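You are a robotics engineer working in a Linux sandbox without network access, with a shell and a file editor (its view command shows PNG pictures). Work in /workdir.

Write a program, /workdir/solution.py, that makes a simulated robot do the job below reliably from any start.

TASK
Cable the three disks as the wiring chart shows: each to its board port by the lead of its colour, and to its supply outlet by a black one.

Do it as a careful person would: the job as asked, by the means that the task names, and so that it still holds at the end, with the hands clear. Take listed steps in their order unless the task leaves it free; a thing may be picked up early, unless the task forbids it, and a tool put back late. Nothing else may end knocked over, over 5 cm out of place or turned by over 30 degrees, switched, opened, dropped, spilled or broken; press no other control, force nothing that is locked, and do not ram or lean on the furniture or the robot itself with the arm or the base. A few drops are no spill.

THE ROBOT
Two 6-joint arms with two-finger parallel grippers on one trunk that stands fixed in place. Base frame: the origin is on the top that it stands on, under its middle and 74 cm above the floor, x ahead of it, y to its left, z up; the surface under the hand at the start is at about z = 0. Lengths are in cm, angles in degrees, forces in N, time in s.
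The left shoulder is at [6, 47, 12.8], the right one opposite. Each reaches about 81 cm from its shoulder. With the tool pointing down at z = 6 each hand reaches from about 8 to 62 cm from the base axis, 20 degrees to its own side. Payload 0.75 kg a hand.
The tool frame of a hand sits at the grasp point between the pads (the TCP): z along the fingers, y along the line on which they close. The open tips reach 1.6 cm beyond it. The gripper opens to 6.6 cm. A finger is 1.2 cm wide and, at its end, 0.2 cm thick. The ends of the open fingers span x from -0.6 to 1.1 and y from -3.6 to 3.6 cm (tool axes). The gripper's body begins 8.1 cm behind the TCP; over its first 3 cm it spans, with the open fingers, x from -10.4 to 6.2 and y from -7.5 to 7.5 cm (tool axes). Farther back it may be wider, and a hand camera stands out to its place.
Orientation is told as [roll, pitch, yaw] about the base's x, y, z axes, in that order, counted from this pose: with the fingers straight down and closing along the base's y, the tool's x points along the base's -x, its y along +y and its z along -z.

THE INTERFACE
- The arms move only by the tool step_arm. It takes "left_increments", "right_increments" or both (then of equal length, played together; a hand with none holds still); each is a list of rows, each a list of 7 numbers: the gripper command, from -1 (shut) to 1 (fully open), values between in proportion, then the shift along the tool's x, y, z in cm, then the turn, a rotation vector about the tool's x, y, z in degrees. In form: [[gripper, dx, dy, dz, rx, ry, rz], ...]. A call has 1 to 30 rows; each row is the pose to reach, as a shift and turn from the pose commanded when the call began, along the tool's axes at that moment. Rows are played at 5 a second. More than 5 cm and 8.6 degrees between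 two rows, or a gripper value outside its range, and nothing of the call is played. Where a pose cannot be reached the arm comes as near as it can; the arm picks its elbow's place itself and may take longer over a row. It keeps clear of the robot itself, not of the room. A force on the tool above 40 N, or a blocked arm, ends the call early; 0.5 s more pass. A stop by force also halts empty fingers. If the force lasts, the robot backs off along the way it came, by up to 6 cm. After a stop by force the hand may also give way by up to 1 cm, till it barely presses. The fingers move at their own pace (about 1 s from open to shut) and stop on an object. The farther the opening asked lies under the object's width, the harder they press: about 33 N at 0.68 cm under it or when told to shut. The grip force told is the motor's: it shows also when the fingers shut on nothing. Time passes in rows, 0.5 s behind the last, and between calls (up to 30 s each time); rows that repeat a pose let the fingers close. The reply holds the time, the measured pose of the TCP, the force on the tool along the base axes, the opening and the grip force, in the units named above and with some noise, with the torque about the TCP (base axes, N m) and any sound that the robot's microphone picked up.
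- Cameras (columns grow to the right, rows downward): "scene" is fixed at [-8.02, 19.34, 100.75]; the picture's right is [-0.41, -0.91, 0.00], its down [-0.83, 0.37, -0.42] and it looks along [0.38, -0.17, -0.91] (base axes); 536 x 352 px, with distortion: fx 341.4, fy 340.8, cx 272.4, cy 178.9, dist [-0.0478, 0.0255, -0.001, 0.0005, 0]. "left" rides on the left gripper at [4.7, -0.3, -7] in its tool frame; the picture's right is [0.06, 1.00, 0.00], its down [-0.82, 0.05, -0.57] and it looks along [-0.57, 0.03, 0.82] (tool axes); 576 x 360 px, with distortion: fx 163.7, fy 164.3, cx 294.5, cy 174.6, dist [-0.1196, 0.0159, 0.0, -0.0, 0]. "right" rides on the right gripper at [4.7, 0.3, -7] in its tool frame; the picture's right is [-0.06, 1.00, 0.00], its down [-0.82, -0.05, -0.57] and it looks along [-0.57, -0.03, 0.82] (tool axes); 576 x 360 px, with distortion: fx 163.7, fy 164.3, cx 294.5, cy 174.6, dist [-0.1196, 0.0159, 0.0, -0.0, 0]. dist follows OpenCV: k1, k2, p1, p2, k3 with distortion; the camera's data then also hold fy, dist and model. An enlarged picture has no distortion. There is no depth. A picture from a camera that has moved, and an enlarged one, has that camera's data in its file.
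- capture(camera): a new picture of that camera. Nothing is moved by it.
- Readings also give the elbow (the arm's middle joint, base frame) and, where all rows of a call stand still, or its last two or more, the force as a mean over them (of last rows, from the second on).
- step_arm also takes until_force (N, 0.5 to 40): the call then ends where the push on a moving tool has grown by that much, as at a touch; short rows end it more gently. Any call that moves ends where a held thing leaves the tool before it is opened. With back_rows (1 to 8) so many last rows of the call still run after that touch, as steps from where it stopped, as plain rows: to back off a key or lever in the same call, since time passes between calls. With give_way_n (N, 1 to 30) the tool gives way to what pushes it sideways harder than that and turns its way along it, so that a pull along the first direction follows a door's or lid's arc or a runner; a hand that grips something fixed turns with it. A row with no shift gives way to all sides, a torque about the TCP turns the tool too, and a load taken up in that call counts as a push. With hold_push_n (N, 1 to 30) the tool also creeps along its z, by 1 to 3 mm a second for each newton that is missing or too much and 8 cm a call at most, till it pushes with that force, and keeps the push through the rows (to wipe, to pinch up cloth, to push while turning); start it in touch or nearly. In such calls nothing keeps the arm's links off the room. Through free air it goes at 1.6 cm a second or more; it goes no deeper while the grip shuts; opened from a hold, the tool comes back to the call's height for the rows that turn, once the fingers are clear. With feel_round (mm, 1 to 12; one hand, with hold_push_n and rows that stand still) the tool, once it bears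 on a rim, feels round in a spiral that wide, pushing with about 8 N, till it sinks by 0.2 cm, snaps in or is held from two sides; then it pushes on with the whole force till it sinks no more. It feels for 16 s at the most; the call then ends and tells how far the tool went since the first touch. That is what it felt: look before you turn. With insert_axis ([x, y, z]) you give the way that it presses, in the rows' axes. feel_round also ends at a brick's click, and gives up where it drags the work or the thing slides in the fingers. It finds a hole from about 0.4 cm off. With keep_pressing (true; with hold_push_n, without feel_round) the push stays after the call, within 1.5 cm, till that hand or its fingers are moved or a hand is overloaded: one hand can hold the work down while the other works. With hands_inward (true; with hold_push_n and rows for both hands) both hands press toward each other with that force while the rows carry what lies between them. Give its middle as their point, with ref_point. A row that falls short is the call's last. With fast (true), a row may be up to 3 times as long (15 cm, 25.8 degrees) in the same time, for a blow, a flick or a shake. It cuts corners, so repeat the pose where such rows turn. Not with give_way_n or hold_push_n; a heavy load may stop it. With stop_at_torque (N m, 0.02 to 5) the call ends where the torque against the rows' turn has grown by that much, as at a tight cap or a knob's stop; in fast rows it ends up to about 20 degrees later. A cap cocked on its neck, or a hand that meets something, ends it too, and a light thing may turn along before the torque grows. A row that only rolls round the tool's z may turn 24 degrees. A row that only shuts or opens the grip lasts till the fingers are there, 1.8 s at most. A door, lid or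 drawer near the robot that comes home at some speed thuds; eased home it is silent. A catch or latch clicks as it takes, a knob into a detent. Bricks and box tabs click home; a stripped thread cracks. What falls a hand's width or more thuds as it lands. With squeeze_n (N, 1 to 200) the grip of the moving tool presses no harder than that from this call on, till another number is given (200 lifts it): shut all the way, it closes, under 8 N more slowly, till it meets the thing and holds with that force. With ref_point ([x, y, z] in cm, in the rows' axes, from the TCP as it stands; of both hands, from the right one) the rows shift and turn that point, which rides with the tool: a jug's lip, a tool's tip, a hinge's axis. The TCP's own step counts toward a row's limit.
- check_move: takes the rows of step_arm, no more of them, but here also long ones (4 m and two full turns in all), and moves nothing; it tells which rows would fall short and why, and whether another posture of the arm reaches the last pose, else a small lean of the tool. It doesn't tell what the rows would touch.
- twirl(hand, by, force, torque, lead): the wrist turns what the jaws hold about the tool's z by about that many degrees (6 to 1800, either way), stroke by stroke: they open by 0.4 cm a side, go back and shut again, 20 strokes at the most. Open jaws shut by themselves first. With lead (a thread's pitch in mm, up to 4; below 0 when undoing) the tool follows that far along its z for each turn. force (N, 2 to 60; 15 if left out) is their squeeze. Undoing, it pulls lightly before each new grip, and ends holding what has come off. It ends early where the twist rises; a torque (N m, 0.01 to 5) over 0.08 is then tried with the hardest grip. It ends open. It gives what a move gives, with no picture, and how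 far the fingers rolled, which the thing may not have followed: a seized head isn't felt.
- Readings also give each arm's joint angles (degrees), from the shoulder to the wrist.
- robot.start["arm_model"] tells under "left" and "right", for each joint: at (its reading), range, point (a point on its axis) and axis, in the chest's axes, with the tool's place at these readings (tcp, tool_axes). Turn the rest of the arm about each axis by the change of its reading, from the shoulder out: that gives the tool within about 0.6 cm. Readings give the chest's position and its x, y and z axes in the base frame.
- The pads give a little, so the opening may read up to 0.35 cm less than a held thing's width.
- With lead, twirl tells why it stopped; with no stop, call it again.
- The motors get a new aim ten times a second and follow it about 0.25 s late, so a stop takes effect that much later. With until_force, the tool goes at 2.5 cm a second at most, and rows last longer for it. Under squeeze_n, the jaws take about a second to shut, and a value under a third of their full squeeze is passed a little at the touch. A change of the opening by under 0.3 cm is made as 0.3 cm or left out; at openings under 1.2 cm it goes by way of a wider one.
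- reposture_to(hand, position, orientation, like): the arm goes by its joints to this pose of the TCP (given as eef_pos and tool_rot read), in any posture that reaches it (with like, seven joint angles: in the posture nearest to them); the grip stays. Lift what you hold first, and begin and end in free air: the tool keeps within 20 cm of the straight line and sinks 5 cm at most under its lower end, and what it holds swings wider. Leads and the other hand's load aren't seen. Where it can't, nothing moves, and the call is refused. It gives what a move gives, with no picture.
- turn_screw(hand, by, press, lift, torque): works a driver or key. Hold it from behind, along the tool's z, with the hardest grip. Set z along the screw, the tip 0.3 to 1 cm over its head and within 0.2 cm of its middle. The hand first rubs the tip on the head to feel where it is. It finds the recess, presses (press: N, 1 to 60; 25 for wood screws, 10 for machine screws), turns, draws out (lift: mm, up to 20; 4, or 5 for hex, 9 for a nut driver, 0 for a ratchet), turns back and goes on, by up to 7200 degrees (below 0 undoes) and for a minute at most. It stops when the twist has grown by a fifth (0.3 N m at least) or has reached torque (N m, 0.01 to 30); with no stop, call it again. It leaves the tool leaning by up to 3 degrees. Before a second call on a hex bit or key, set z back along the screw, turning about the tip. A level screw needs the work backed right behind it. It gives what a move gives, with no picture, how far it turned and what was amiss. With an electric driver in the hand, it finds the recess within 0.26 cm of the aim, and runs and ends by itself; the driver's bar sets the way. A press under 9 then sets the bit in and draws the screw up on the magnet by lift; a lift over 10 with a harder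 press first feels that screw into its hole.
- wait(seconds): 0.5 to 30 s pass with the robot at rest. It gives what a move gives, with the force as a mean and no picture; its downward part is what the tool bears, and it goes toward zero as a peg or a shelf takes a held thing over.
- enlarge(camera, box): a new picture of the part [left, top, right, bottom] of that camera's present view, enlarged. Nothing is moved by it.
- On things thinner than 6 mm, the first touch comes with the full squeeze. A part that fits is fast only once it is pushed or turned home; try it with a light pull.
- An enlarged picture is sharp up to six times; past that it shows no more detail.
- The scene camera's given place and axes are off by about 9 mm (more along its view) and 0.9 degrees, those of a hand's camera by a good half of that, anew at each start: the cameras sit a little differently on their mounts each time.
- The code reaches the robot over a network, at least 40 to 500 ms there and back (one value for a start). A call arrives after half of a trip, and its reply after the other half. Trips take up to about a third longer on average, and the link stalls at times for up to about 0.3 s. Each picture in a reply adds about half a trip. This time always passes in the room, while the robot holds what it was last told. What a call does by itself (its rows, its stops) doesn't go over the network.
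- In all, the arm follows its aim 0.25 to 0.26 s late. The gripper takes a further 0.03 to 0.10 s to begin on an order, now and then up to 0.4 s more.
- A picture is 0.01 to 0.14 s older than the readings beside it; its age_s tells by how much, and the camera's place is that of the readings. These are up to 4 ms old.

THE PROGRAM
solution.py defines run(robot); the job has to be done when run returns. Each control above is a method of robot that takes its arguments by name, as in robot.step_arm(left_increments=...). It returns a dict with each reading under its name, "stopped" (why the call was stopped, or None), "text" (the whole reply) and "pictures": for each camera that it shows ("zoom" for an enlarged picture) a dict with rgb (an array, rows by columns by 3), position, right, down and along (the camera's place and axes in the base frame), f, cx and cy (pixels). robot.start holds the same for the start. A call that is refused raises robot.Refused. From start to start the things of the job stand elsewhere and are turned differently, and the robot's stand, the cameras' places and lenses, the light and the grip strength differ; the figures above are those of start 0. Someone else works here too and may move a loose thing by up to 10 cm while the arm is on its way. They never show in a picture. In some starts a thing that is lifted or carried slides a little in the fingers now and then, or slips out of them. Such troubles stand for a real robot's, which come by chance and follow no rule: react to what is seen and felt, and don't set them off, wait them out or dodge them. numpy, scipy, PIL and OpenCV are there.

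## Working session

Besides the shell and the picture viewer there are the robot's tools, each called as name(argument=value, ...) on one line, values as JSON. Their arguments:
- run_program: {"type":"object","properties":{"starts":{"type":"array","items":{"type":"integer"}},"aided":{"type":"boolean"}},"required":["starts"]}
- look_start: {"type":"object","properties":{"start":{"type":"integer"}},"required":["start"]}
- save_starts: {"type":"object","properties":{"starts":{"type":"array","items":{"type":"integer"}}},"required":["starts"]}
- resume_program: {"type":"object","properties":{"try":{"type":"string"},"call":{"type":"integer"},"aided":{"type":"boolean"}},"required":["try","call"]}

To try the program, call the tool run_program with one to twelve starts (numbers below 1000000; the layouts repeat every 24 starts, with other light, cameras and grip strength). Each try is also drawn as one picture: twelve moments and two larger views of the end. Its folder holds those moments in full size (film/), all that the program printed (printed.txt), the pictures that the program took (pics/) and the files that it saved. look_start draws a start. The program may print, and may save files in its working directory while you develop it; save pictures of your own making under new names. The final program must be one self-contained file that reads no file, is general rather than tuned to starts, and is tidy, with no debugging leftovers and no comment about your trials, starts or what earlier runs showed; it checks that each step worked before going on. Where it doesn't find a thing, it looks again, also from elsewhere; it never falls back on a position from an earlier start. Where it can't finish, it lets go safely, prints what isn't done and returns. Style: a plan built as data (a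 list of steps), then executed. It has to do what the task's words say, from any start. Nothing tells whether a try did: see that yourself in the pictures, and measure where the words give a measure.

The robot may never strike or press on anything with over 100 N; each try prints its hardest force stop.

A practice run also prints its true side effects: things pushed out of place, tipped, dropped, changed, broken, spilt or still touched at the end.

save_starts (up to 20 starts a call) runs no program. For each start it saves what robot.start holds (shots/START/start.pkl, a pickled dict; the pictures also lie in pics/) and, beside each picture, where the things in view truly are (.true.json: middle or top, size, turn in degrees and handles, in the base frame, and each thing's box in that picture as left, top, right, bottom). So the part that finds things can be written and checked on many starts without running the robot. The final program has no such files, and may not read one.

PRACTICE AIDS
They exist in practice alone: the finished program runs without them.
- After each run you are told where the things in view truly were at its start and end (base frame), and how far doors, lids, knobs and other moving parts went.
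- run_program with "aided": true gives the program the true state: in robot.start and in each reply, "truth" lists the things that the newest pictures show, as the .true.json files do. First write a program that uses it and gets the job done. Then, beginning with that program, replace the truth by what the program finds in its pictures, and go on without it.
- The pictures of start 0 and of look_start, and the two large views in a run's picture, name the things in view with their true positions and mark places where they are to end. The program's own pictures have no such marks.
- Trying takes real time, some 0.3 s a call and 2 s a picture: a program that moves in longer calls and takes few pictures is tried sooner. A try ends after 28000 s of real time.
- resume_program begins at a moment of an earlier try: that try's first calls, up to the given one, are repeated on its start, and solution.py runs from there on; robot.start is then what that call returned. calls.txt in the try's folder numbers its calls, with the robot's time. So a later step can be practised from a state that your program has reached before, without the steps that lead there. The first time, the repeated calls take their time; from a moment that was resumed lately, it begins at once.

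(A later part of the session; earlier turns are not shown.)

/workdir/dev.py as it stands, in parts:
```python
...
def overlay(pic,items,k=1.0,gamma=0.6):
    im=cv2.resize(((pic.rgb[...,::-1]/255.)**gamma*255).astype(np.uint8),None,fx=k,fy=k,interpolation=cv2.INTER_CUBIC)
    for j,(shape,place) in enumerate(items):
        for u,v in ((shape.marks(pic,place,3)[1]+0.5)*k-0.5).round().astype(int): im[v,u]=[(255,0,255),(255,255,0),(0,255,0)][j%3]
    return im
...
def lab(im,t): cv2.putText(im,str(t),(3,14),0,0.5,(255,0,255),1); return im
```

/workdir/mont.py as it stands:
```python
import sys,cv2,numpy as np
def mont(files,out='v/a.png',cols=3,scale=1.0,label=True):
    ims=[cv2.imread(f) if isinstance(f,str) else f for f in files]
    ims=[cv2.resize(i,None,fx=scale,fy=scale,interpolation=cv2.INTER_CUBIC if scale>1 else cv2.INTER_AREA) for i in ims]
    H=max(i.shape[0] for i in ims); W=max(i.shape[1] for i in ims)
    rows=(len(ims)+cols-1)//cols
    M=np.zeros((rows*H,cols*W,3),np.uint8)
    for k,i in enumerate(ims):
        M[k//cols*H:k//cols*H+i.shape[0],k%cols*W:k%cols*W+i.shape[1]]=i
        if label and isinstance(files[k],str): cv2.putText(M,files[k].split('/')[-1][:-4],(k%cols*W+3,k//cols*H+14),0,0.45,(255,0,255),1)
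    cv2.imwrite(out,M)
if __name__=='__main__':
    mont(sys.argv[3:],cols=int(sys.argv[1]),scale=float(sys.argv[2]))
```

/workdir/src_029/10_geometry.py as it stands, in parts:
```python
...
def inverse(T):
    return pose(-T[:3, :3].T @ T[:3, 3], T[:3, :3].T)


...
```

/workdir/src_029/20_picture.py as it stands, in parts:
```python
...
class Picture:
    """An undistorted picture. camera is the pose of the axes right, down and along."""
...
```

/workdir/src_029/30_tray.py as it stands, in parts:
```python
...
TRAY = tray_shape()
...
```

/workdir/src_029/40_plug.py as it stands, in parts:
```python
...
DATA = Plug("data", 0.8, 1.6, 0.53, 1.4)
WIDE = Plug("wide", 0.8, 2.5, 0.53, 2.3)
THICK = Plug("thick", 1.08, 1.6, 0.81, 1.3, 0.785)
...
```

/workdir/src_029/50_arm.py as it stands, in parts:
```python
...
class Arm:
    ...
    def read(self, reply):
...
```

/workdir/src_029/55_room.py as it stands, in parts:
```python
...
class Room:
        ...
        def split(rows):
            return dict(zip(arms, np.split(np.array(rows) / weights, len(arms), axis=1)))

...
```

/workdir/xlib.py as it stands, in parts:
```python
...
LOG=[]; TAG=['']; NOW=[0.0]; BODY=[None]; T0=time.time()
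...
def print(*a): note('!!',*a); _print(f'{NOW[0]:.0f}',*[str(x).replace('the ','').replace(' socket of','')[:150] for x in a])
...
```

```bash
cd /workdir && cat > nt.sh <<'E'
#!/bin/sh
# nt.sh DIR from to [pattern-to-drop]
awk -F/ -v a=$2 -v b=$3 '$1>=a && $1<=b' /workdir/runs/$1/notes.txt | grep -v -E "${4:-TRUTH|err |push }" | sed -E 's/ +/ /g; s/\[ /[/g; s/t=[0-9]+ real=[0-9]+ cpu=[0-9]+//; s/the //g' | cut -c1-${5:-150}
E
cat > sn.sh <<'E'
#!/bin/sh
# sn.sh DIR from to [cols] : montage of snapshots
cd /workdir; python3 -c "
import cv2,glob
from mont import mont
fs=[f for f in sorted(glob.glob('runs/$1/snap_*.jpg')) if $2<=int(f.split('snap_')[1][:4])<=$3]
ims=[]
for f in fs:
    im=((cv2.imread(f)/255.)**0.65*255).astype('uint8'); cv2.putText(im,f.split('snap_')[1][:-4],(3,14),0,0.5,(255,0,255),1); ims.append(im)
mont(ims,cols=${4:-3})"
E
chmod +x nt.sh sn.sh; for s in 0 1 2 3 5 9 10 12 14 16 17 21; do echo -n "$s: "; grep -E "/[0-9]+ (PICK|TAKE|HAND_OVER|PLUG_IN|LET_GO|UNPLUG|!! the)" runs/030_start$s/notes.txt | awk '{ if ($2=="!!") printf "! "; else printf "%s%s%s%s ", ($2=="PICK"?"| ":""), tolower(substr($2,1,2)), toupper(substr($3,1,1)), ($4=="the"?"d":"o")}'; echo; done
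```

```text
0: | piLo taRd plRd plLo ! plLo | piLo taRd plRd plLo | piRo haLo taRd plRd haRo plRo | piRo haLo taRd plRd ! haLd taRo plRo haRd plRd | piRo taLd plLd plRo | piLd taRo ! taRo plLd plRo 
1: | piLo taRd plRd plLo ! ! ! ! ! ! | piRo haLo taRd plRd haRo plRo | piRo haLo taRd plRd haRo ! haRo ! haRo ! haRo ! haRo ! haRo ! | piRo taLd ! taLd ! taLd plLd plRo | piLd taRo plLd plRo 
2: | piLo taRd plRd plLo | piLo taRd ! taRd plRd plLo ! plLo ! haRo haLo plLo ! plLo | piRo haLo taRd plRd haRo plRo | piRo haLo taRd plRd ! haLd ! | piRo haLo taRd plRd haRo plRo ! ! ! ! ! ! | piLd taRo plLd plRo 
3: | piLo taRd plRd plLo | piLo taRd plRd plLo | piRo haLo taRd plRd haRo plRo | piRo haLo taRd plRd haRo ! unRd ! haLd taRo ! taRo ! taRo plRo haRd ! unRo haLo taRd ! | piLd taRo leLd taLd ! taLd ! taLd ! taLd ! taLd ! taLd ! | piLd taRo plLd plRo 
5: | piLo taRd plRd plLo ! | piLo taRd plRd ! plRd ! plRd plLo | piRo haLo taRd plRd haRo plRo | piRo haLo ! haLo taRd plRd haRo ! unRd ! haLd taRo ! taRo ! taRo ! | piRd haLd taRo leLd taLd ! taLd ! taLd ! taLd ! taLd ! taLd ! | piLd taRo plLd plRo ! 
9: | piLd taRo plLd plRo | piLo taRd plRd plLo | piRo haLo taRd plRd haRo ! haRo ! haRo ! haRo ! haRo ! haRo plRo | piRo haLo ! taLd plLd ! plLd ! plLd ! plLd ! plLd ! | piRo taLd ! taLd plLd plRo | piLo ! | piLd taRo plLd plRo 
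10: | piLo taRd plRd plLo | piLo taRd plRd plLo | piRo haLo taRd plRd haRo plRo | piRo haLo taRd plRd ! unRd ! unRd ! unRd ! unRd haLd taRo ! taRo ! | piRo taLd plLd plRo | piLd taRo plLd plRo 
12: | piLo taRd plRd plLo | piLo taRd plRd plLo | piRo haLo taRd plRd haRo plRo | piRo haLo taRd plRd haRo plRo | piRo taLd ! taLd plLd plRo | piLd taRo plLd plRo 
14: | piLd taRo plLd ! plLd plRo | piLo taRd plRd plLo | piRo haLo taRd plRd haRo plRo | piRo taLd plLd plRo ! plRo ! plRo | piRo ! | piRo ! | piRo ! | piRo taLd plLd ! plLd plRo ! haLo haRo plRo | piLo haRo taLd plLd haLo ! haLo ! haLo plLo ! haRo haLo plLo ! haRo haLo ! haLo ! 
16: | piLd taRo leLd haLo taRd plRd haRo plRo | piLd taRo leLd haLo taRd plRd haRo ! unRd haLd taRo ! taRo ! taRo ! taRo ! taRo ! | piRo haLo taRd plRd haRo plRo | piRo haLo taRd plRd haRo plRo | piRo haLo taRd plRd haRo plRo | piRo haLo taRd plRd ! haLd taRo plRo haRd plRd 
17: | piLo taRd plRd plLo | piLo taRd plRd plLo | piRo haLo taRd plRd haRo plRo | piRo haLo taRd plRd haRo ! haRo plRo ! haLo ! haLo ! haLo ! haLo ! | piRo taLd plLd ! plRo ! plRo ! plRo ! plRo ! plRo ! | piLd taRo plLd ! plLd ! plLd ! plLd ! plLd ! plLd ! 
21: | piLo taRd ! | piRd taLo plRd plLo | piLo taRd plRd plLo | piRo ! | piRo haLo taRd plRd haRo plRo | piRo haLo taRd plRd ! haLd taRo plRo haRd plRd | piRd haLd taRo ! taRo leLd ! taLd ! taLd ! taLd ! taLd ! | piLd taRo plLd plRo 
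```

```bash
cd /workdir && ./nt.sh 030_start0 905 950; ./nt.sh 030_start3 1010 1050; ./nt.sh 030_start1 1060 1125
```

```text
907/391/83 meeting [13.26 -6. 17. ] -90.0 [76.08 -2.52 58.03 12.75 65.31 -12.4 ]
919/396/85 hanging 0.51 [4.78 -0.63 1.06] [0.26 0.02 -0.96] 22.7
923/398/86 close in 1.0 [-0.21 0.03 0.17 0.07 -1.41 0.2 ]
926/400/87 close in 0.99 [0.07 0.02 -0.04 -0.11 0.18 0.04]
928/401/87 at grasp [0.23 0.24 0.07 -0.41 -0.06 0.22]
930/403/88 hold 2.39 1.0 [-0. 0. -0.01 0.11 0.31 0.2 ]
930/404/88 PLUG_IN right power socket of disk 2 88 
945/412/88 ASTRAY t: 945.3
945/412/88 !! black lead from power socket of disk 2 to supply outlet 2: stopped (left hand): held thing left tool; commanded pose is now measured one
948/415/89 hold 2.39 1.0 [-0.01 0. -0. -0.05 -0.09 -0.41]
948/415/89 !! check_hold: left hand has no good hold of plug
948/415/89 !! check_hold: left hand has no good hold of plug
950/416/89 !! withdraw: left arm can't reach
1011/403/90 heard: snap plug_in
1029/410/90 HAND_OVER right supply outlet 2 90 
1046/414/91 hold 1.18 0.23 [-0.31 0.76 0.3 -0.7 0.41 -0.34]
1046/414/91 !! black lead from power socket of disk 2 to supply outlet 2: plug isn't where left hand should have it
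1050/417/92 hold 1.18 0.18 [0.09 -0.02 -0.12 0.2 -0.04 0.08]
1050/417/92 !! check_hold: plug isn't where left hand should have it
1050/418/93 hold 1.18 0.18 [-0.02 0.09 -0.22 0.03 0.03 0.32]
1050/418/93 !! check_hold: plug isn't where left hand should have it
1073/477/113 hold 1.19 0.51 [-0.33 0.53 0.17 -2.7 4.72 0.14]
1073/477/113 handing [21.7 -2.08 20.5 ] [0.04 0.76 0.65] [66.2 4.82 92.5 -159.23 -47.42 -32.72]
1081/480/114 close in 0.53 [0.09 -0.33 1.39 -0.04 0.2 0.75]
1083/482/115 close in 0.67 [0.34 0.16 -0.04 -0.19 0.06 -0.66]
1085/484/116 close in 0.58 [-0.3 0.24 1.16 0.33 0.32 -0.01]
1086/486/117 close in 0.82 [0.24 -0. -0.01 0.21 8.96 -0.03]
1090/488/118 close in 0.87 [-0.31 -0.33 -0.27 0.24 -1.77 -0.07]
1091/490/119 close in 0.67 [0.19 -0. 0.03 0.13 8.24 -0.07]
1093/491/119 at grasp [0.04 0.02 -0.05 -0.03 0.08 0.13]
1099/492/119 against giver [0.25 -0.35 2.25 0.56 16.02 -0.01] 2.58
1099/492/119 !! black lead from power socket of disk 2 to supply outlet 2: right hand has no good hold of plug
1101/495/120 hold 1.16 0.74 [-0.22 -0.08 -0.36 0.04 -0.88 0.36]
1115/499/120 HAND_OVER right supply outlet 2 120 
1122/502/121 hold 1.17 0.38 [-0.38 -0.47 -0.32 0.65 2.78 0.26]
1122/502/121 !! black lead from power socket of disk 2 to supply outlet 2: plug isn't where left hand should have it
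1125/505/122 hold 1.17 0.42 [-0.12 -0.48 -0.05 0.21 4.75 0.36]
```

```bash
cd /workdir && cat > pv.py <<'E'
from dev import *
# pv.py run start:id,id start:id ...   (id = LOG count as in notes, i.e. 1-based)
ims=[]; K={'data':DATA,'wide':WIDE,'thick':THICK}; sc=0.7
for a in sys.argv[2:]:
    n,ids=a.split(':'); o=pickle.load(open(f'runs/{sys.argv[1]}_start{n}/log.pkl','rb'))
    for i in map(int,ids.split(',')):
        e=o['log'][i-1]; e['data']['rgb']=cv2.imdecode(e['data']['png'],1); p=Picture(e['data'],e['camera'])
        items=([(K[e['kind']],inverse(p.camera)@e['place'])] if 'kind' in e else [])+([(TRAY,inverse(p.camera)@e['tray'])] if 'tray' in e else [])
        ims.append(lab(cv2.resize(overlay(p,items,1.0,0.6),None,fx=sc,fy=sc,interpolation=cv2.INTER_AREA),f"{n}:{i} {e['tag']} {e['side'][0]}"))
mont(ims,cols=4)
E
python3 pv.py 030 3:91,92 1:113,114,116,119 16:0 2>&1 | tail -1; ./nt.sh 030_start16 680 716; ./nt.sh 030_start9 620 660;  ./nt.sh 030_start14 1720 1750
```

```text
690/297/72 heard: snap plug_in
700/302/72 HAND_OVER right board port 3 72 
712/306/73 hold 1.28 0.31 [-0.15 0.5 0.93 -0.85 -0.54 -0.42]
712/306/73 !! blue lead from data socket of disk 3 to board port 3: plug isn't where left hand should have it
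715/309/74 hold 1.28 0.31 [0.08 -0.08 -0.08 0.76 0.13 0.91]
715/309/74 !! check_hold: plug isn't where left hand should have it
715/310/75 hold 1.28 0.34 [0.14 -0.06 -0.03 0.3 0.53 1.16]
715/310/75 !! check_hold: plug isn't where left hand should have it
626/292/65 HAND_OVER right supply outlet 3 65 
639/296/66 hold 1.48 0.98 [0.01 -0.01 0. 0.02 0.31 -1.02]
639/296/66 handing [23.42 -2.71 26.31] [-0. 0.81 0.58] [63.26 5.16 86.17 22.7 51.54 144.93]
647/299/67 close in 1.0 [-0.17 0.06 0.09 0.03 1.25 -0.11]
650/301/68 close in 1.0 [0.05 0.01 -0.03 -0.34 0.5 -0.15]
652/302/68 at grasp [0. -0.18 0.07 0.31 0.43 -0.45]
658/303/68 against giver [-0.15 0.05 0.07 -0.25 1.86 -0.1 ] 1.86
658/303/68 !! black lead from power socket of disk 3 to supply outlet 3: right hand has no good hold of plug
660/306/69 hold 1.44 0.97 [0.01 0. 0.02 0.07 -0.28 -0.04]
1726/743/153 HAND_OVER left board port 1 153 
1742/747/154 hold 1.47 0.53 [-0.36 -0.02 1.25 1.98 0.5 -1.41]
1742/747/154 handing [18.41 0.18 26.35] [-0.73 -0.66 0.18] [93.95 -0.7 105.95 -72.25 51.26 -88.93]
1748/749/155 close in 0.31 [-0.02 0.06 -0.04 0.11 0.1 0.38]
1748/749/155 !! red lead from data socket of disk 1 to board port 1: plug isn't where it was
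1750/752/156 hold 1.47 0.51 [0.1 -0.05 0.04 1.06 1.49 -0.84]
```

```bash
cd /workdir && python3 pv.py 030 3:91,92 1:113,114,116,119 16:73,74 9:66,67,68,69 14:154,155,156 5:90
```

```text
(no output)
```

View /workdir/v/a.png

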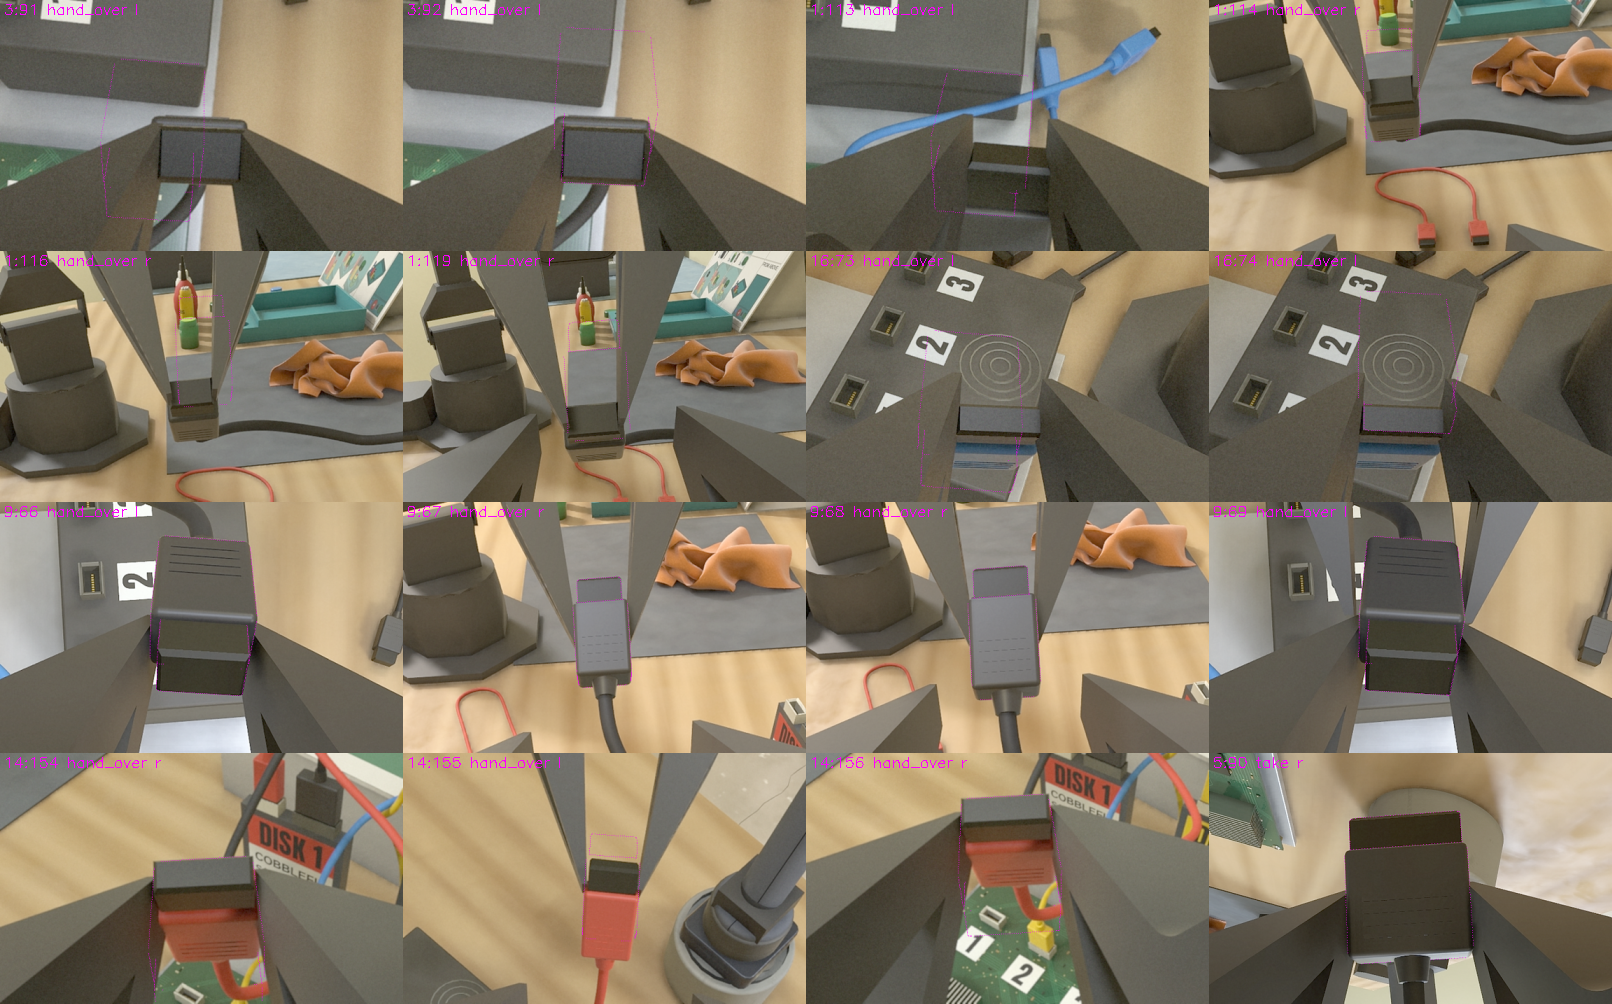

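```bash
cd /workdir && cat > sp.py <<'E'
import cv2,glob,sys
from mont import mont
ims=[]
for a in sys.argv[2:]:
    n,ts=a.split(':'); fs=sorted(glob.glob(f'runs/{sys.argv[1]}_start{n}/snap_*.jpg'))
    for t in map(int,ts.split(',')):
        f=min(fs,key=lambda f:abs(int(f.split('snap_')[1][:4])-t))
        im=((cv2.imread(f)/255.)**0.6*255).astype('uint8'); cv2.putText(im,n+':'+f.split('snap_')[1][:-4],(3,14),0,0.5,(255,0,255),1); ims.append(im)
mont(ims,cols=3)
E
python3 sp.py 030 0:930,945 2:1169 3:1029,1046 10:926 21:1123 16:712,2061; for s in 0 1 2 3 5 9 10 12 14 16 17 21; do grep -A1 -E "HAND_OVER" runs/030_start$s/notes.txt | grep hold | awk -v s=$s '{$1="";print}' | sed -E 's/ +/ /g; s/\[ /[/; s/\]//' | awk '{printf "%s/%s/%.0f ", $2,$3,$8}'; echo; done
```

```text
1.48/0.81/-1 1.17/0.9/-1 1.48/0.83/2 2.39/0.89/1 2.18/0.92/-1 
1.48/0.88/-3 1.19/0.94/5 1.48/0.95/-1 1.19/0.51/5 1.17/0.38/3 1.17/0.43/2 1.17/0.74/-1 1.17/0.54/-1 1.17/0.56/3 
1.5/1.0/1 1.29/0.92/6 1.5/0.95/-6 1.19/0.83/14 1.5/0.97/-3 2.38/0.98/7 1.5/0.99/-3 1.19/0.51/1 
1.47/0.91/-1 1.18/0.95/14 1.47/0.97/-3 1.18/0.23/0 2.38/0.96/7 2.18/0.26/-0 1.49/1.0/0 
1.47/0.99/2 1.18/0.44/-1 1.5/0.93/-1 1.18/0.26/-0 2.37/0.97/5 
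1.48/0.96/-0 1.48/0.98/0 1.48/0.89/-0 1.48/0.97/1 1.48/0.94/1 1.48/0.95/-0 1.48/0.79/1 1.48/0.94/-1 
1.48/0.96/-4 1.18/0.96/6 1.48/0.9/-1 2.4/0.95/1 
1.48/0.93/1 1.5/0.87/-8 1.48/0.9/2 1.48/0.92/0 
1.47/0.72/1 1.18/0.78/11 1.49/0.94/-4 1.47/0.95/0 1.47/0.98/4 1.47/0.53/0 1.47/0.51/2 1.47/0.41/1 1.49/0.68/1 1.47/0.6/-0 1.47/0.7/-1 1.47/0.58/0 1.47/0.53/-0 
1.47/1.0/10 1.28/0.93/-2 1.47/0.98/2 1.28/0.31/-1 1.47/0.78/-3 1.47/0.98/-5 1.18/0.94/-0 1.47/0.94/-6 1.18/0.95/1 1.47/0.98/-1 1.18/0.9/2 1.47/0.99/7 1.47/0.99/-4 1.28/0.93/-1 
1.48/0.89/-0 1.48/0.78/-0 1.48/0.87/-1 1.18/0.45/0 1.18/0.51/5 1.48/0.55/0 1.48/0.55/0 1.48/0.54/0 1.48/0.53/-0 
1.48/0.76/-0 1.19/0.83/0 1.48/0.99/-5 2.38/0.95/8 2.18/0.98/-1 2.38/0.85/0 
```

View /workdir/v/a.png

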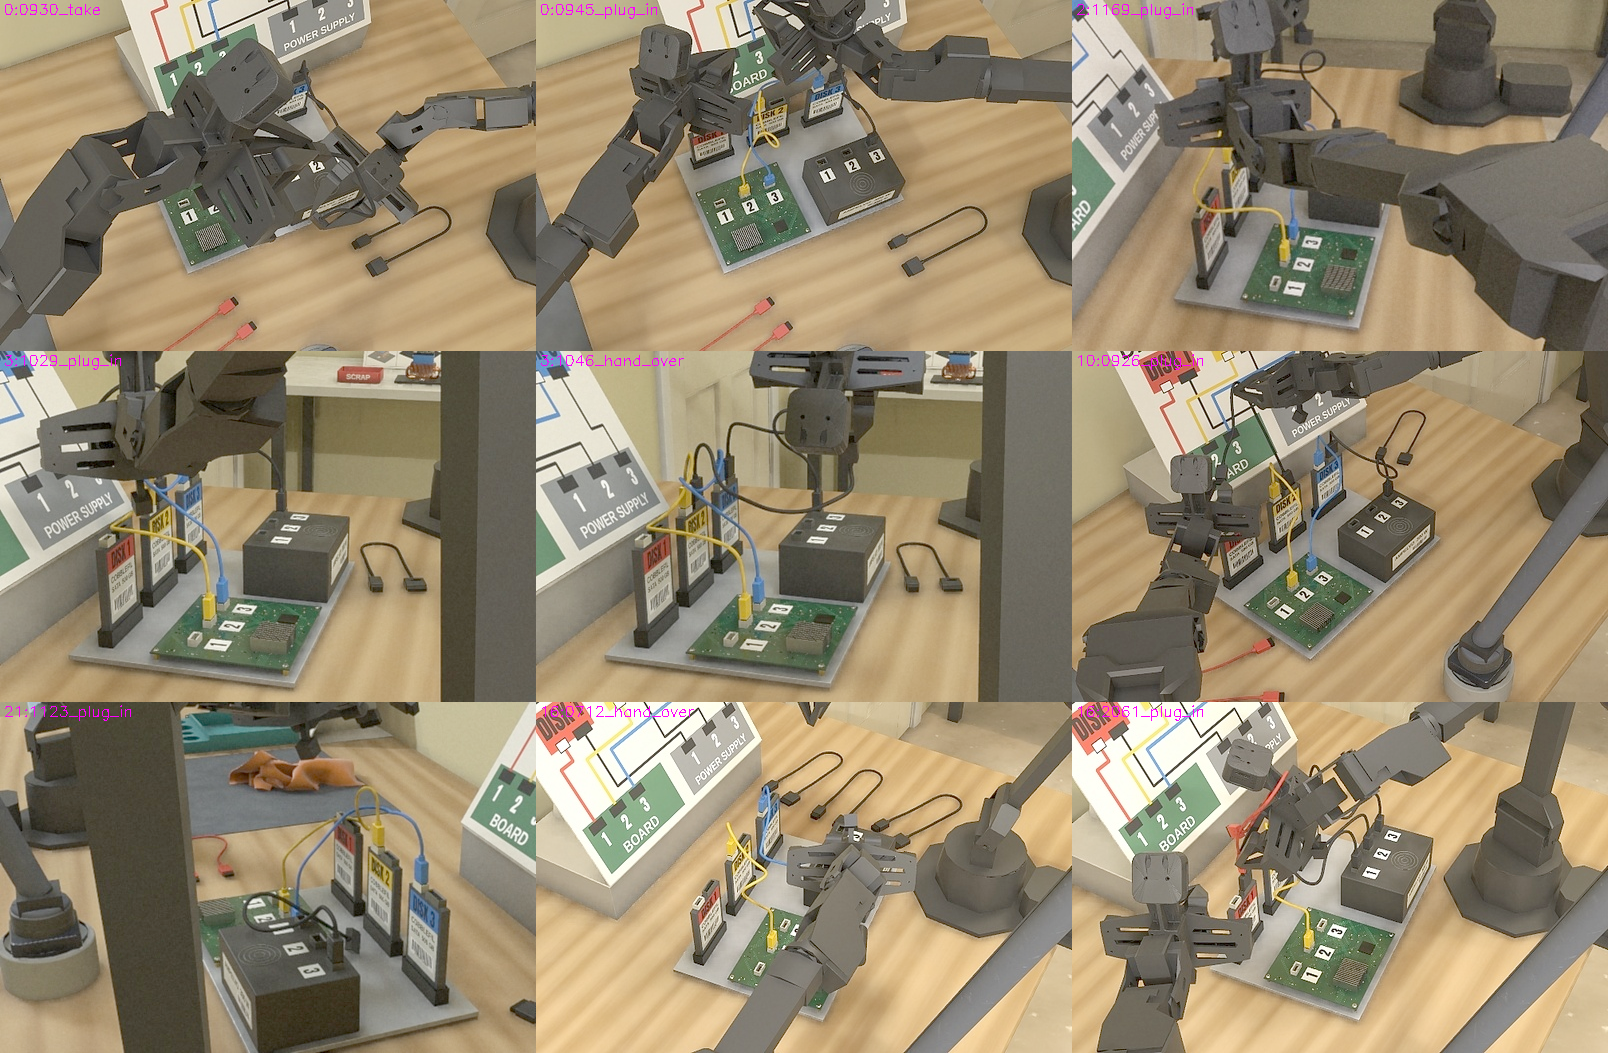

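```bash
cd /workdir && head -3 runs/030_start0/calls.txt | cut -c1-200; grep -n -E "^(14[0-9]|15[0-9]) " runs/030_start0/calls.txt | head -3 | cut -c1-300; python3 - <<'E'
import re,glob,numpy as np
np.set_printoptions(precision=0,suppress=True,linewidth=200)
for s in (2,3,5,9,10,14,16,17,21):
    t=open(f'/workdir/runs/030_start{s}/notes.txt').read()
    for m in re.finditer(r'(\d+)/(\d+)/\d+ ASTRAY (.*?)\[\((.*?)\)\]\n\S+ !! ([^\n]*)',t,re.S):
        arr=[np.array(eval(a)) for a in re.findall(r'array\((\[.*?\])\)?',m[4]+')',re.S)]
        msg=m[5].split(': ',1)[1][:60]
        if 'left the tool' in m[5] or 'press' in m[5]: continue
        k=0 if ('left' in msg) else 2
        print(s,m[1],m[2],msg,'| is',arr[k],'told',arr[k+1])
E
```

```text
1 3.5 s step_arm
2 4.5 s reposture_to
3 5.5 s reposture_to
140:140 322.4 s step_arm
141:141 325.0 s step_arm
142:142 329.9 s step_arm
2 663 263 the left arm hasn't followed | is [  74.   29.   70.   32.  -10. -135.] told [  74.   26.   71.   33.  -11. -135.]
3 1103 440 the right arm hasn't followed | is [ 65.  16.  92. -60.  58.  90.] told [ 65.  18.  94. -57.  57.  91.]
3 1882 725 the right arm hasn't followed | is [  87.   30.   58. -122.   10.  -63.] told [  87.   27.   59. -123.   11.  -62.]
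3 1892 733 the right arm hasn't followed | is [  81.   26.   67. -101.  -14.  -83.] told [  81.   23.   67. -101.  -14.  -83.]
3 2031 778 the right arm hasn't followed | is [ 80.  12.  74. -45.  13. -74.] told [ 81.  10.  73. -45.  13. -73.]
5 255 123 the left arm hasn't followed | is [ 97.  32.  84. 129. -83. -66.] told [ 98.  29.  79. 129. -88. -70.]
5 259 127 the left arm hasn't followed | is [ 97.  32.  84. 129. -83. -66.] told [102.  30.  74. 130. -95. -72.]
5 948 467 the right arm hasn't followed | is [ 76.  11.  90. -47.  74.  83.] told [ 75.   8.  88. -50.  73.  84.]
5 1331 629 the right arm hasn't followed | is [  97.   18.   29.  -59.  -57. -170.] told [  96.   26.   34.  -32.  -11. -170.]
5 1581 768 stopped in row 3 (right hand): the arm was blocked (hand on  | is [59.  8. 77. -7. 67. 42.] told [ 12. -22. 105.   0.  88.  12.]
5 1596 778 stopped in row 8 (right hand): the arm was blocked (hand on  | is [46. -3. 76. -5. 84. 41.] told [ 12. -22. 105.   0.  88.  12.]
5 1597 779 stopped in row 7 (right hand): the arm was blocked; the comm | is [35. -9. 85. -3. 85. 40.] told [ 12. -22. 105.   0.  88.  12.]
5 1599 780 stopped in row 6 (right hand): the arm was blocked; the comm | is [ 27. -14.  92.  -2.  86.  40.] told [ 12. -22. 105.   0.  88.  12.]
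5 1600 781 stopped in row 3 (right hand): the force on the tool passed  | is [ 26. -15.  93.  -1.  86.  40.] told [ 12. -22. 105.   0.  88.  12.]
5 1612 789 stopped in row 5 (right hand): the arm was blocked; the comm | is [ 20. -17.  85.  -0.  97.  39.] told [ 12. -22. 105.   0.  88.  12.]
9 1079 488 the left arm hasn't followed | is [ 72.  38.  58. -53.  76.  91.] told [ 75.  39.  60. -51.  77.  85.]
9 1085 493 the left arm hasn't followed | is [ 72.  52.  15. -51.  98.  62.] told [ 73.  43.  28. -51.  94.  69.]
9 1091 499 stopped (left hand): the force on the tool passed its limit  | is [ 71.  47.  26. -52.  94.  71.] told [ 73.  44.  27. -51.  94.  68.]
9 1099 507 stopped in row 3 (left hand): the force on the tool passed i | is [ 72.  44.  32. -51.  91.  73.] told [ 75.  35.  59. -52.  77.  86.]
9 1104 512 the right arm hasn't followed | is [ 25.   7.  95.  51.  65. -89.] told [ 22.   8.  97.  49.  64. -89.]
9 1111 517 stopped in row 4 (left hand): the force on the tool passed i | is [ 72.  46.  26. -52.  95.  69.] told [100.  -5.  95. -54.  69.  59.]
9 1383 638 the left arm hasn't followed | is [112. -28. 158. 118. -37. 101.] told [107. -10. 163.  90. -34. 128.]
10 926 406 stopped in row 14 (right hand): the arm was blocked; the com | is [ 59.  15.  81. 113. -46. -81.] told [ 46.   0.  85.  81. -11. -56.]
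14 1050 454 the right arm hasn't followed | is [ 95. -33. 160. 118. -27.  90.] told [ 92. -15. 164.  97. -24. 114.]
14 1107 480 stopped in row 4 (right hand): the force on the tool passed  | is [ 62.  -9. 151.  28.  21. 131.] told [ 63.  -8. 151.  26.  20. 134.]
14 1154 503 stopped in row 4 (right hand): the force on the tool passed  | is [ 61. -10. 151.  31.  22. 128.] told [ 62.  -8. 151.  30.  22. 129.]
16 2347 1008 the right arm hasn't followed | is [ 97. -63. 153. -31. 109.  69.] told [ 32. -63. 154.   2. 109.   1.]
17 1338 593 stopped in row 12 (left hand): the force on the tool passed  | is [ 61.  27.  59. 115. -60. -96.] told [ 44.   7.  74.  76. -11. -60.]
21 620 274 stopped in row 4 (right hand): the force on the tool passed  | is [ 10.   2. 152.  70.  46.  37.] told [ 11.   3. 153.  71.  45.  37.]
21 1701 722 the left arm hasn't followed | is [ 71.  15.  67.  51.  67. -70.] told [ 71.  17.  69.  49.  67. -65.]
21 1709 729 the left arm hasn't followed | is [ 66.  16.  58.  47.  80. -59.] told [ 65.  13.  58.  51.  80. -65.]
```

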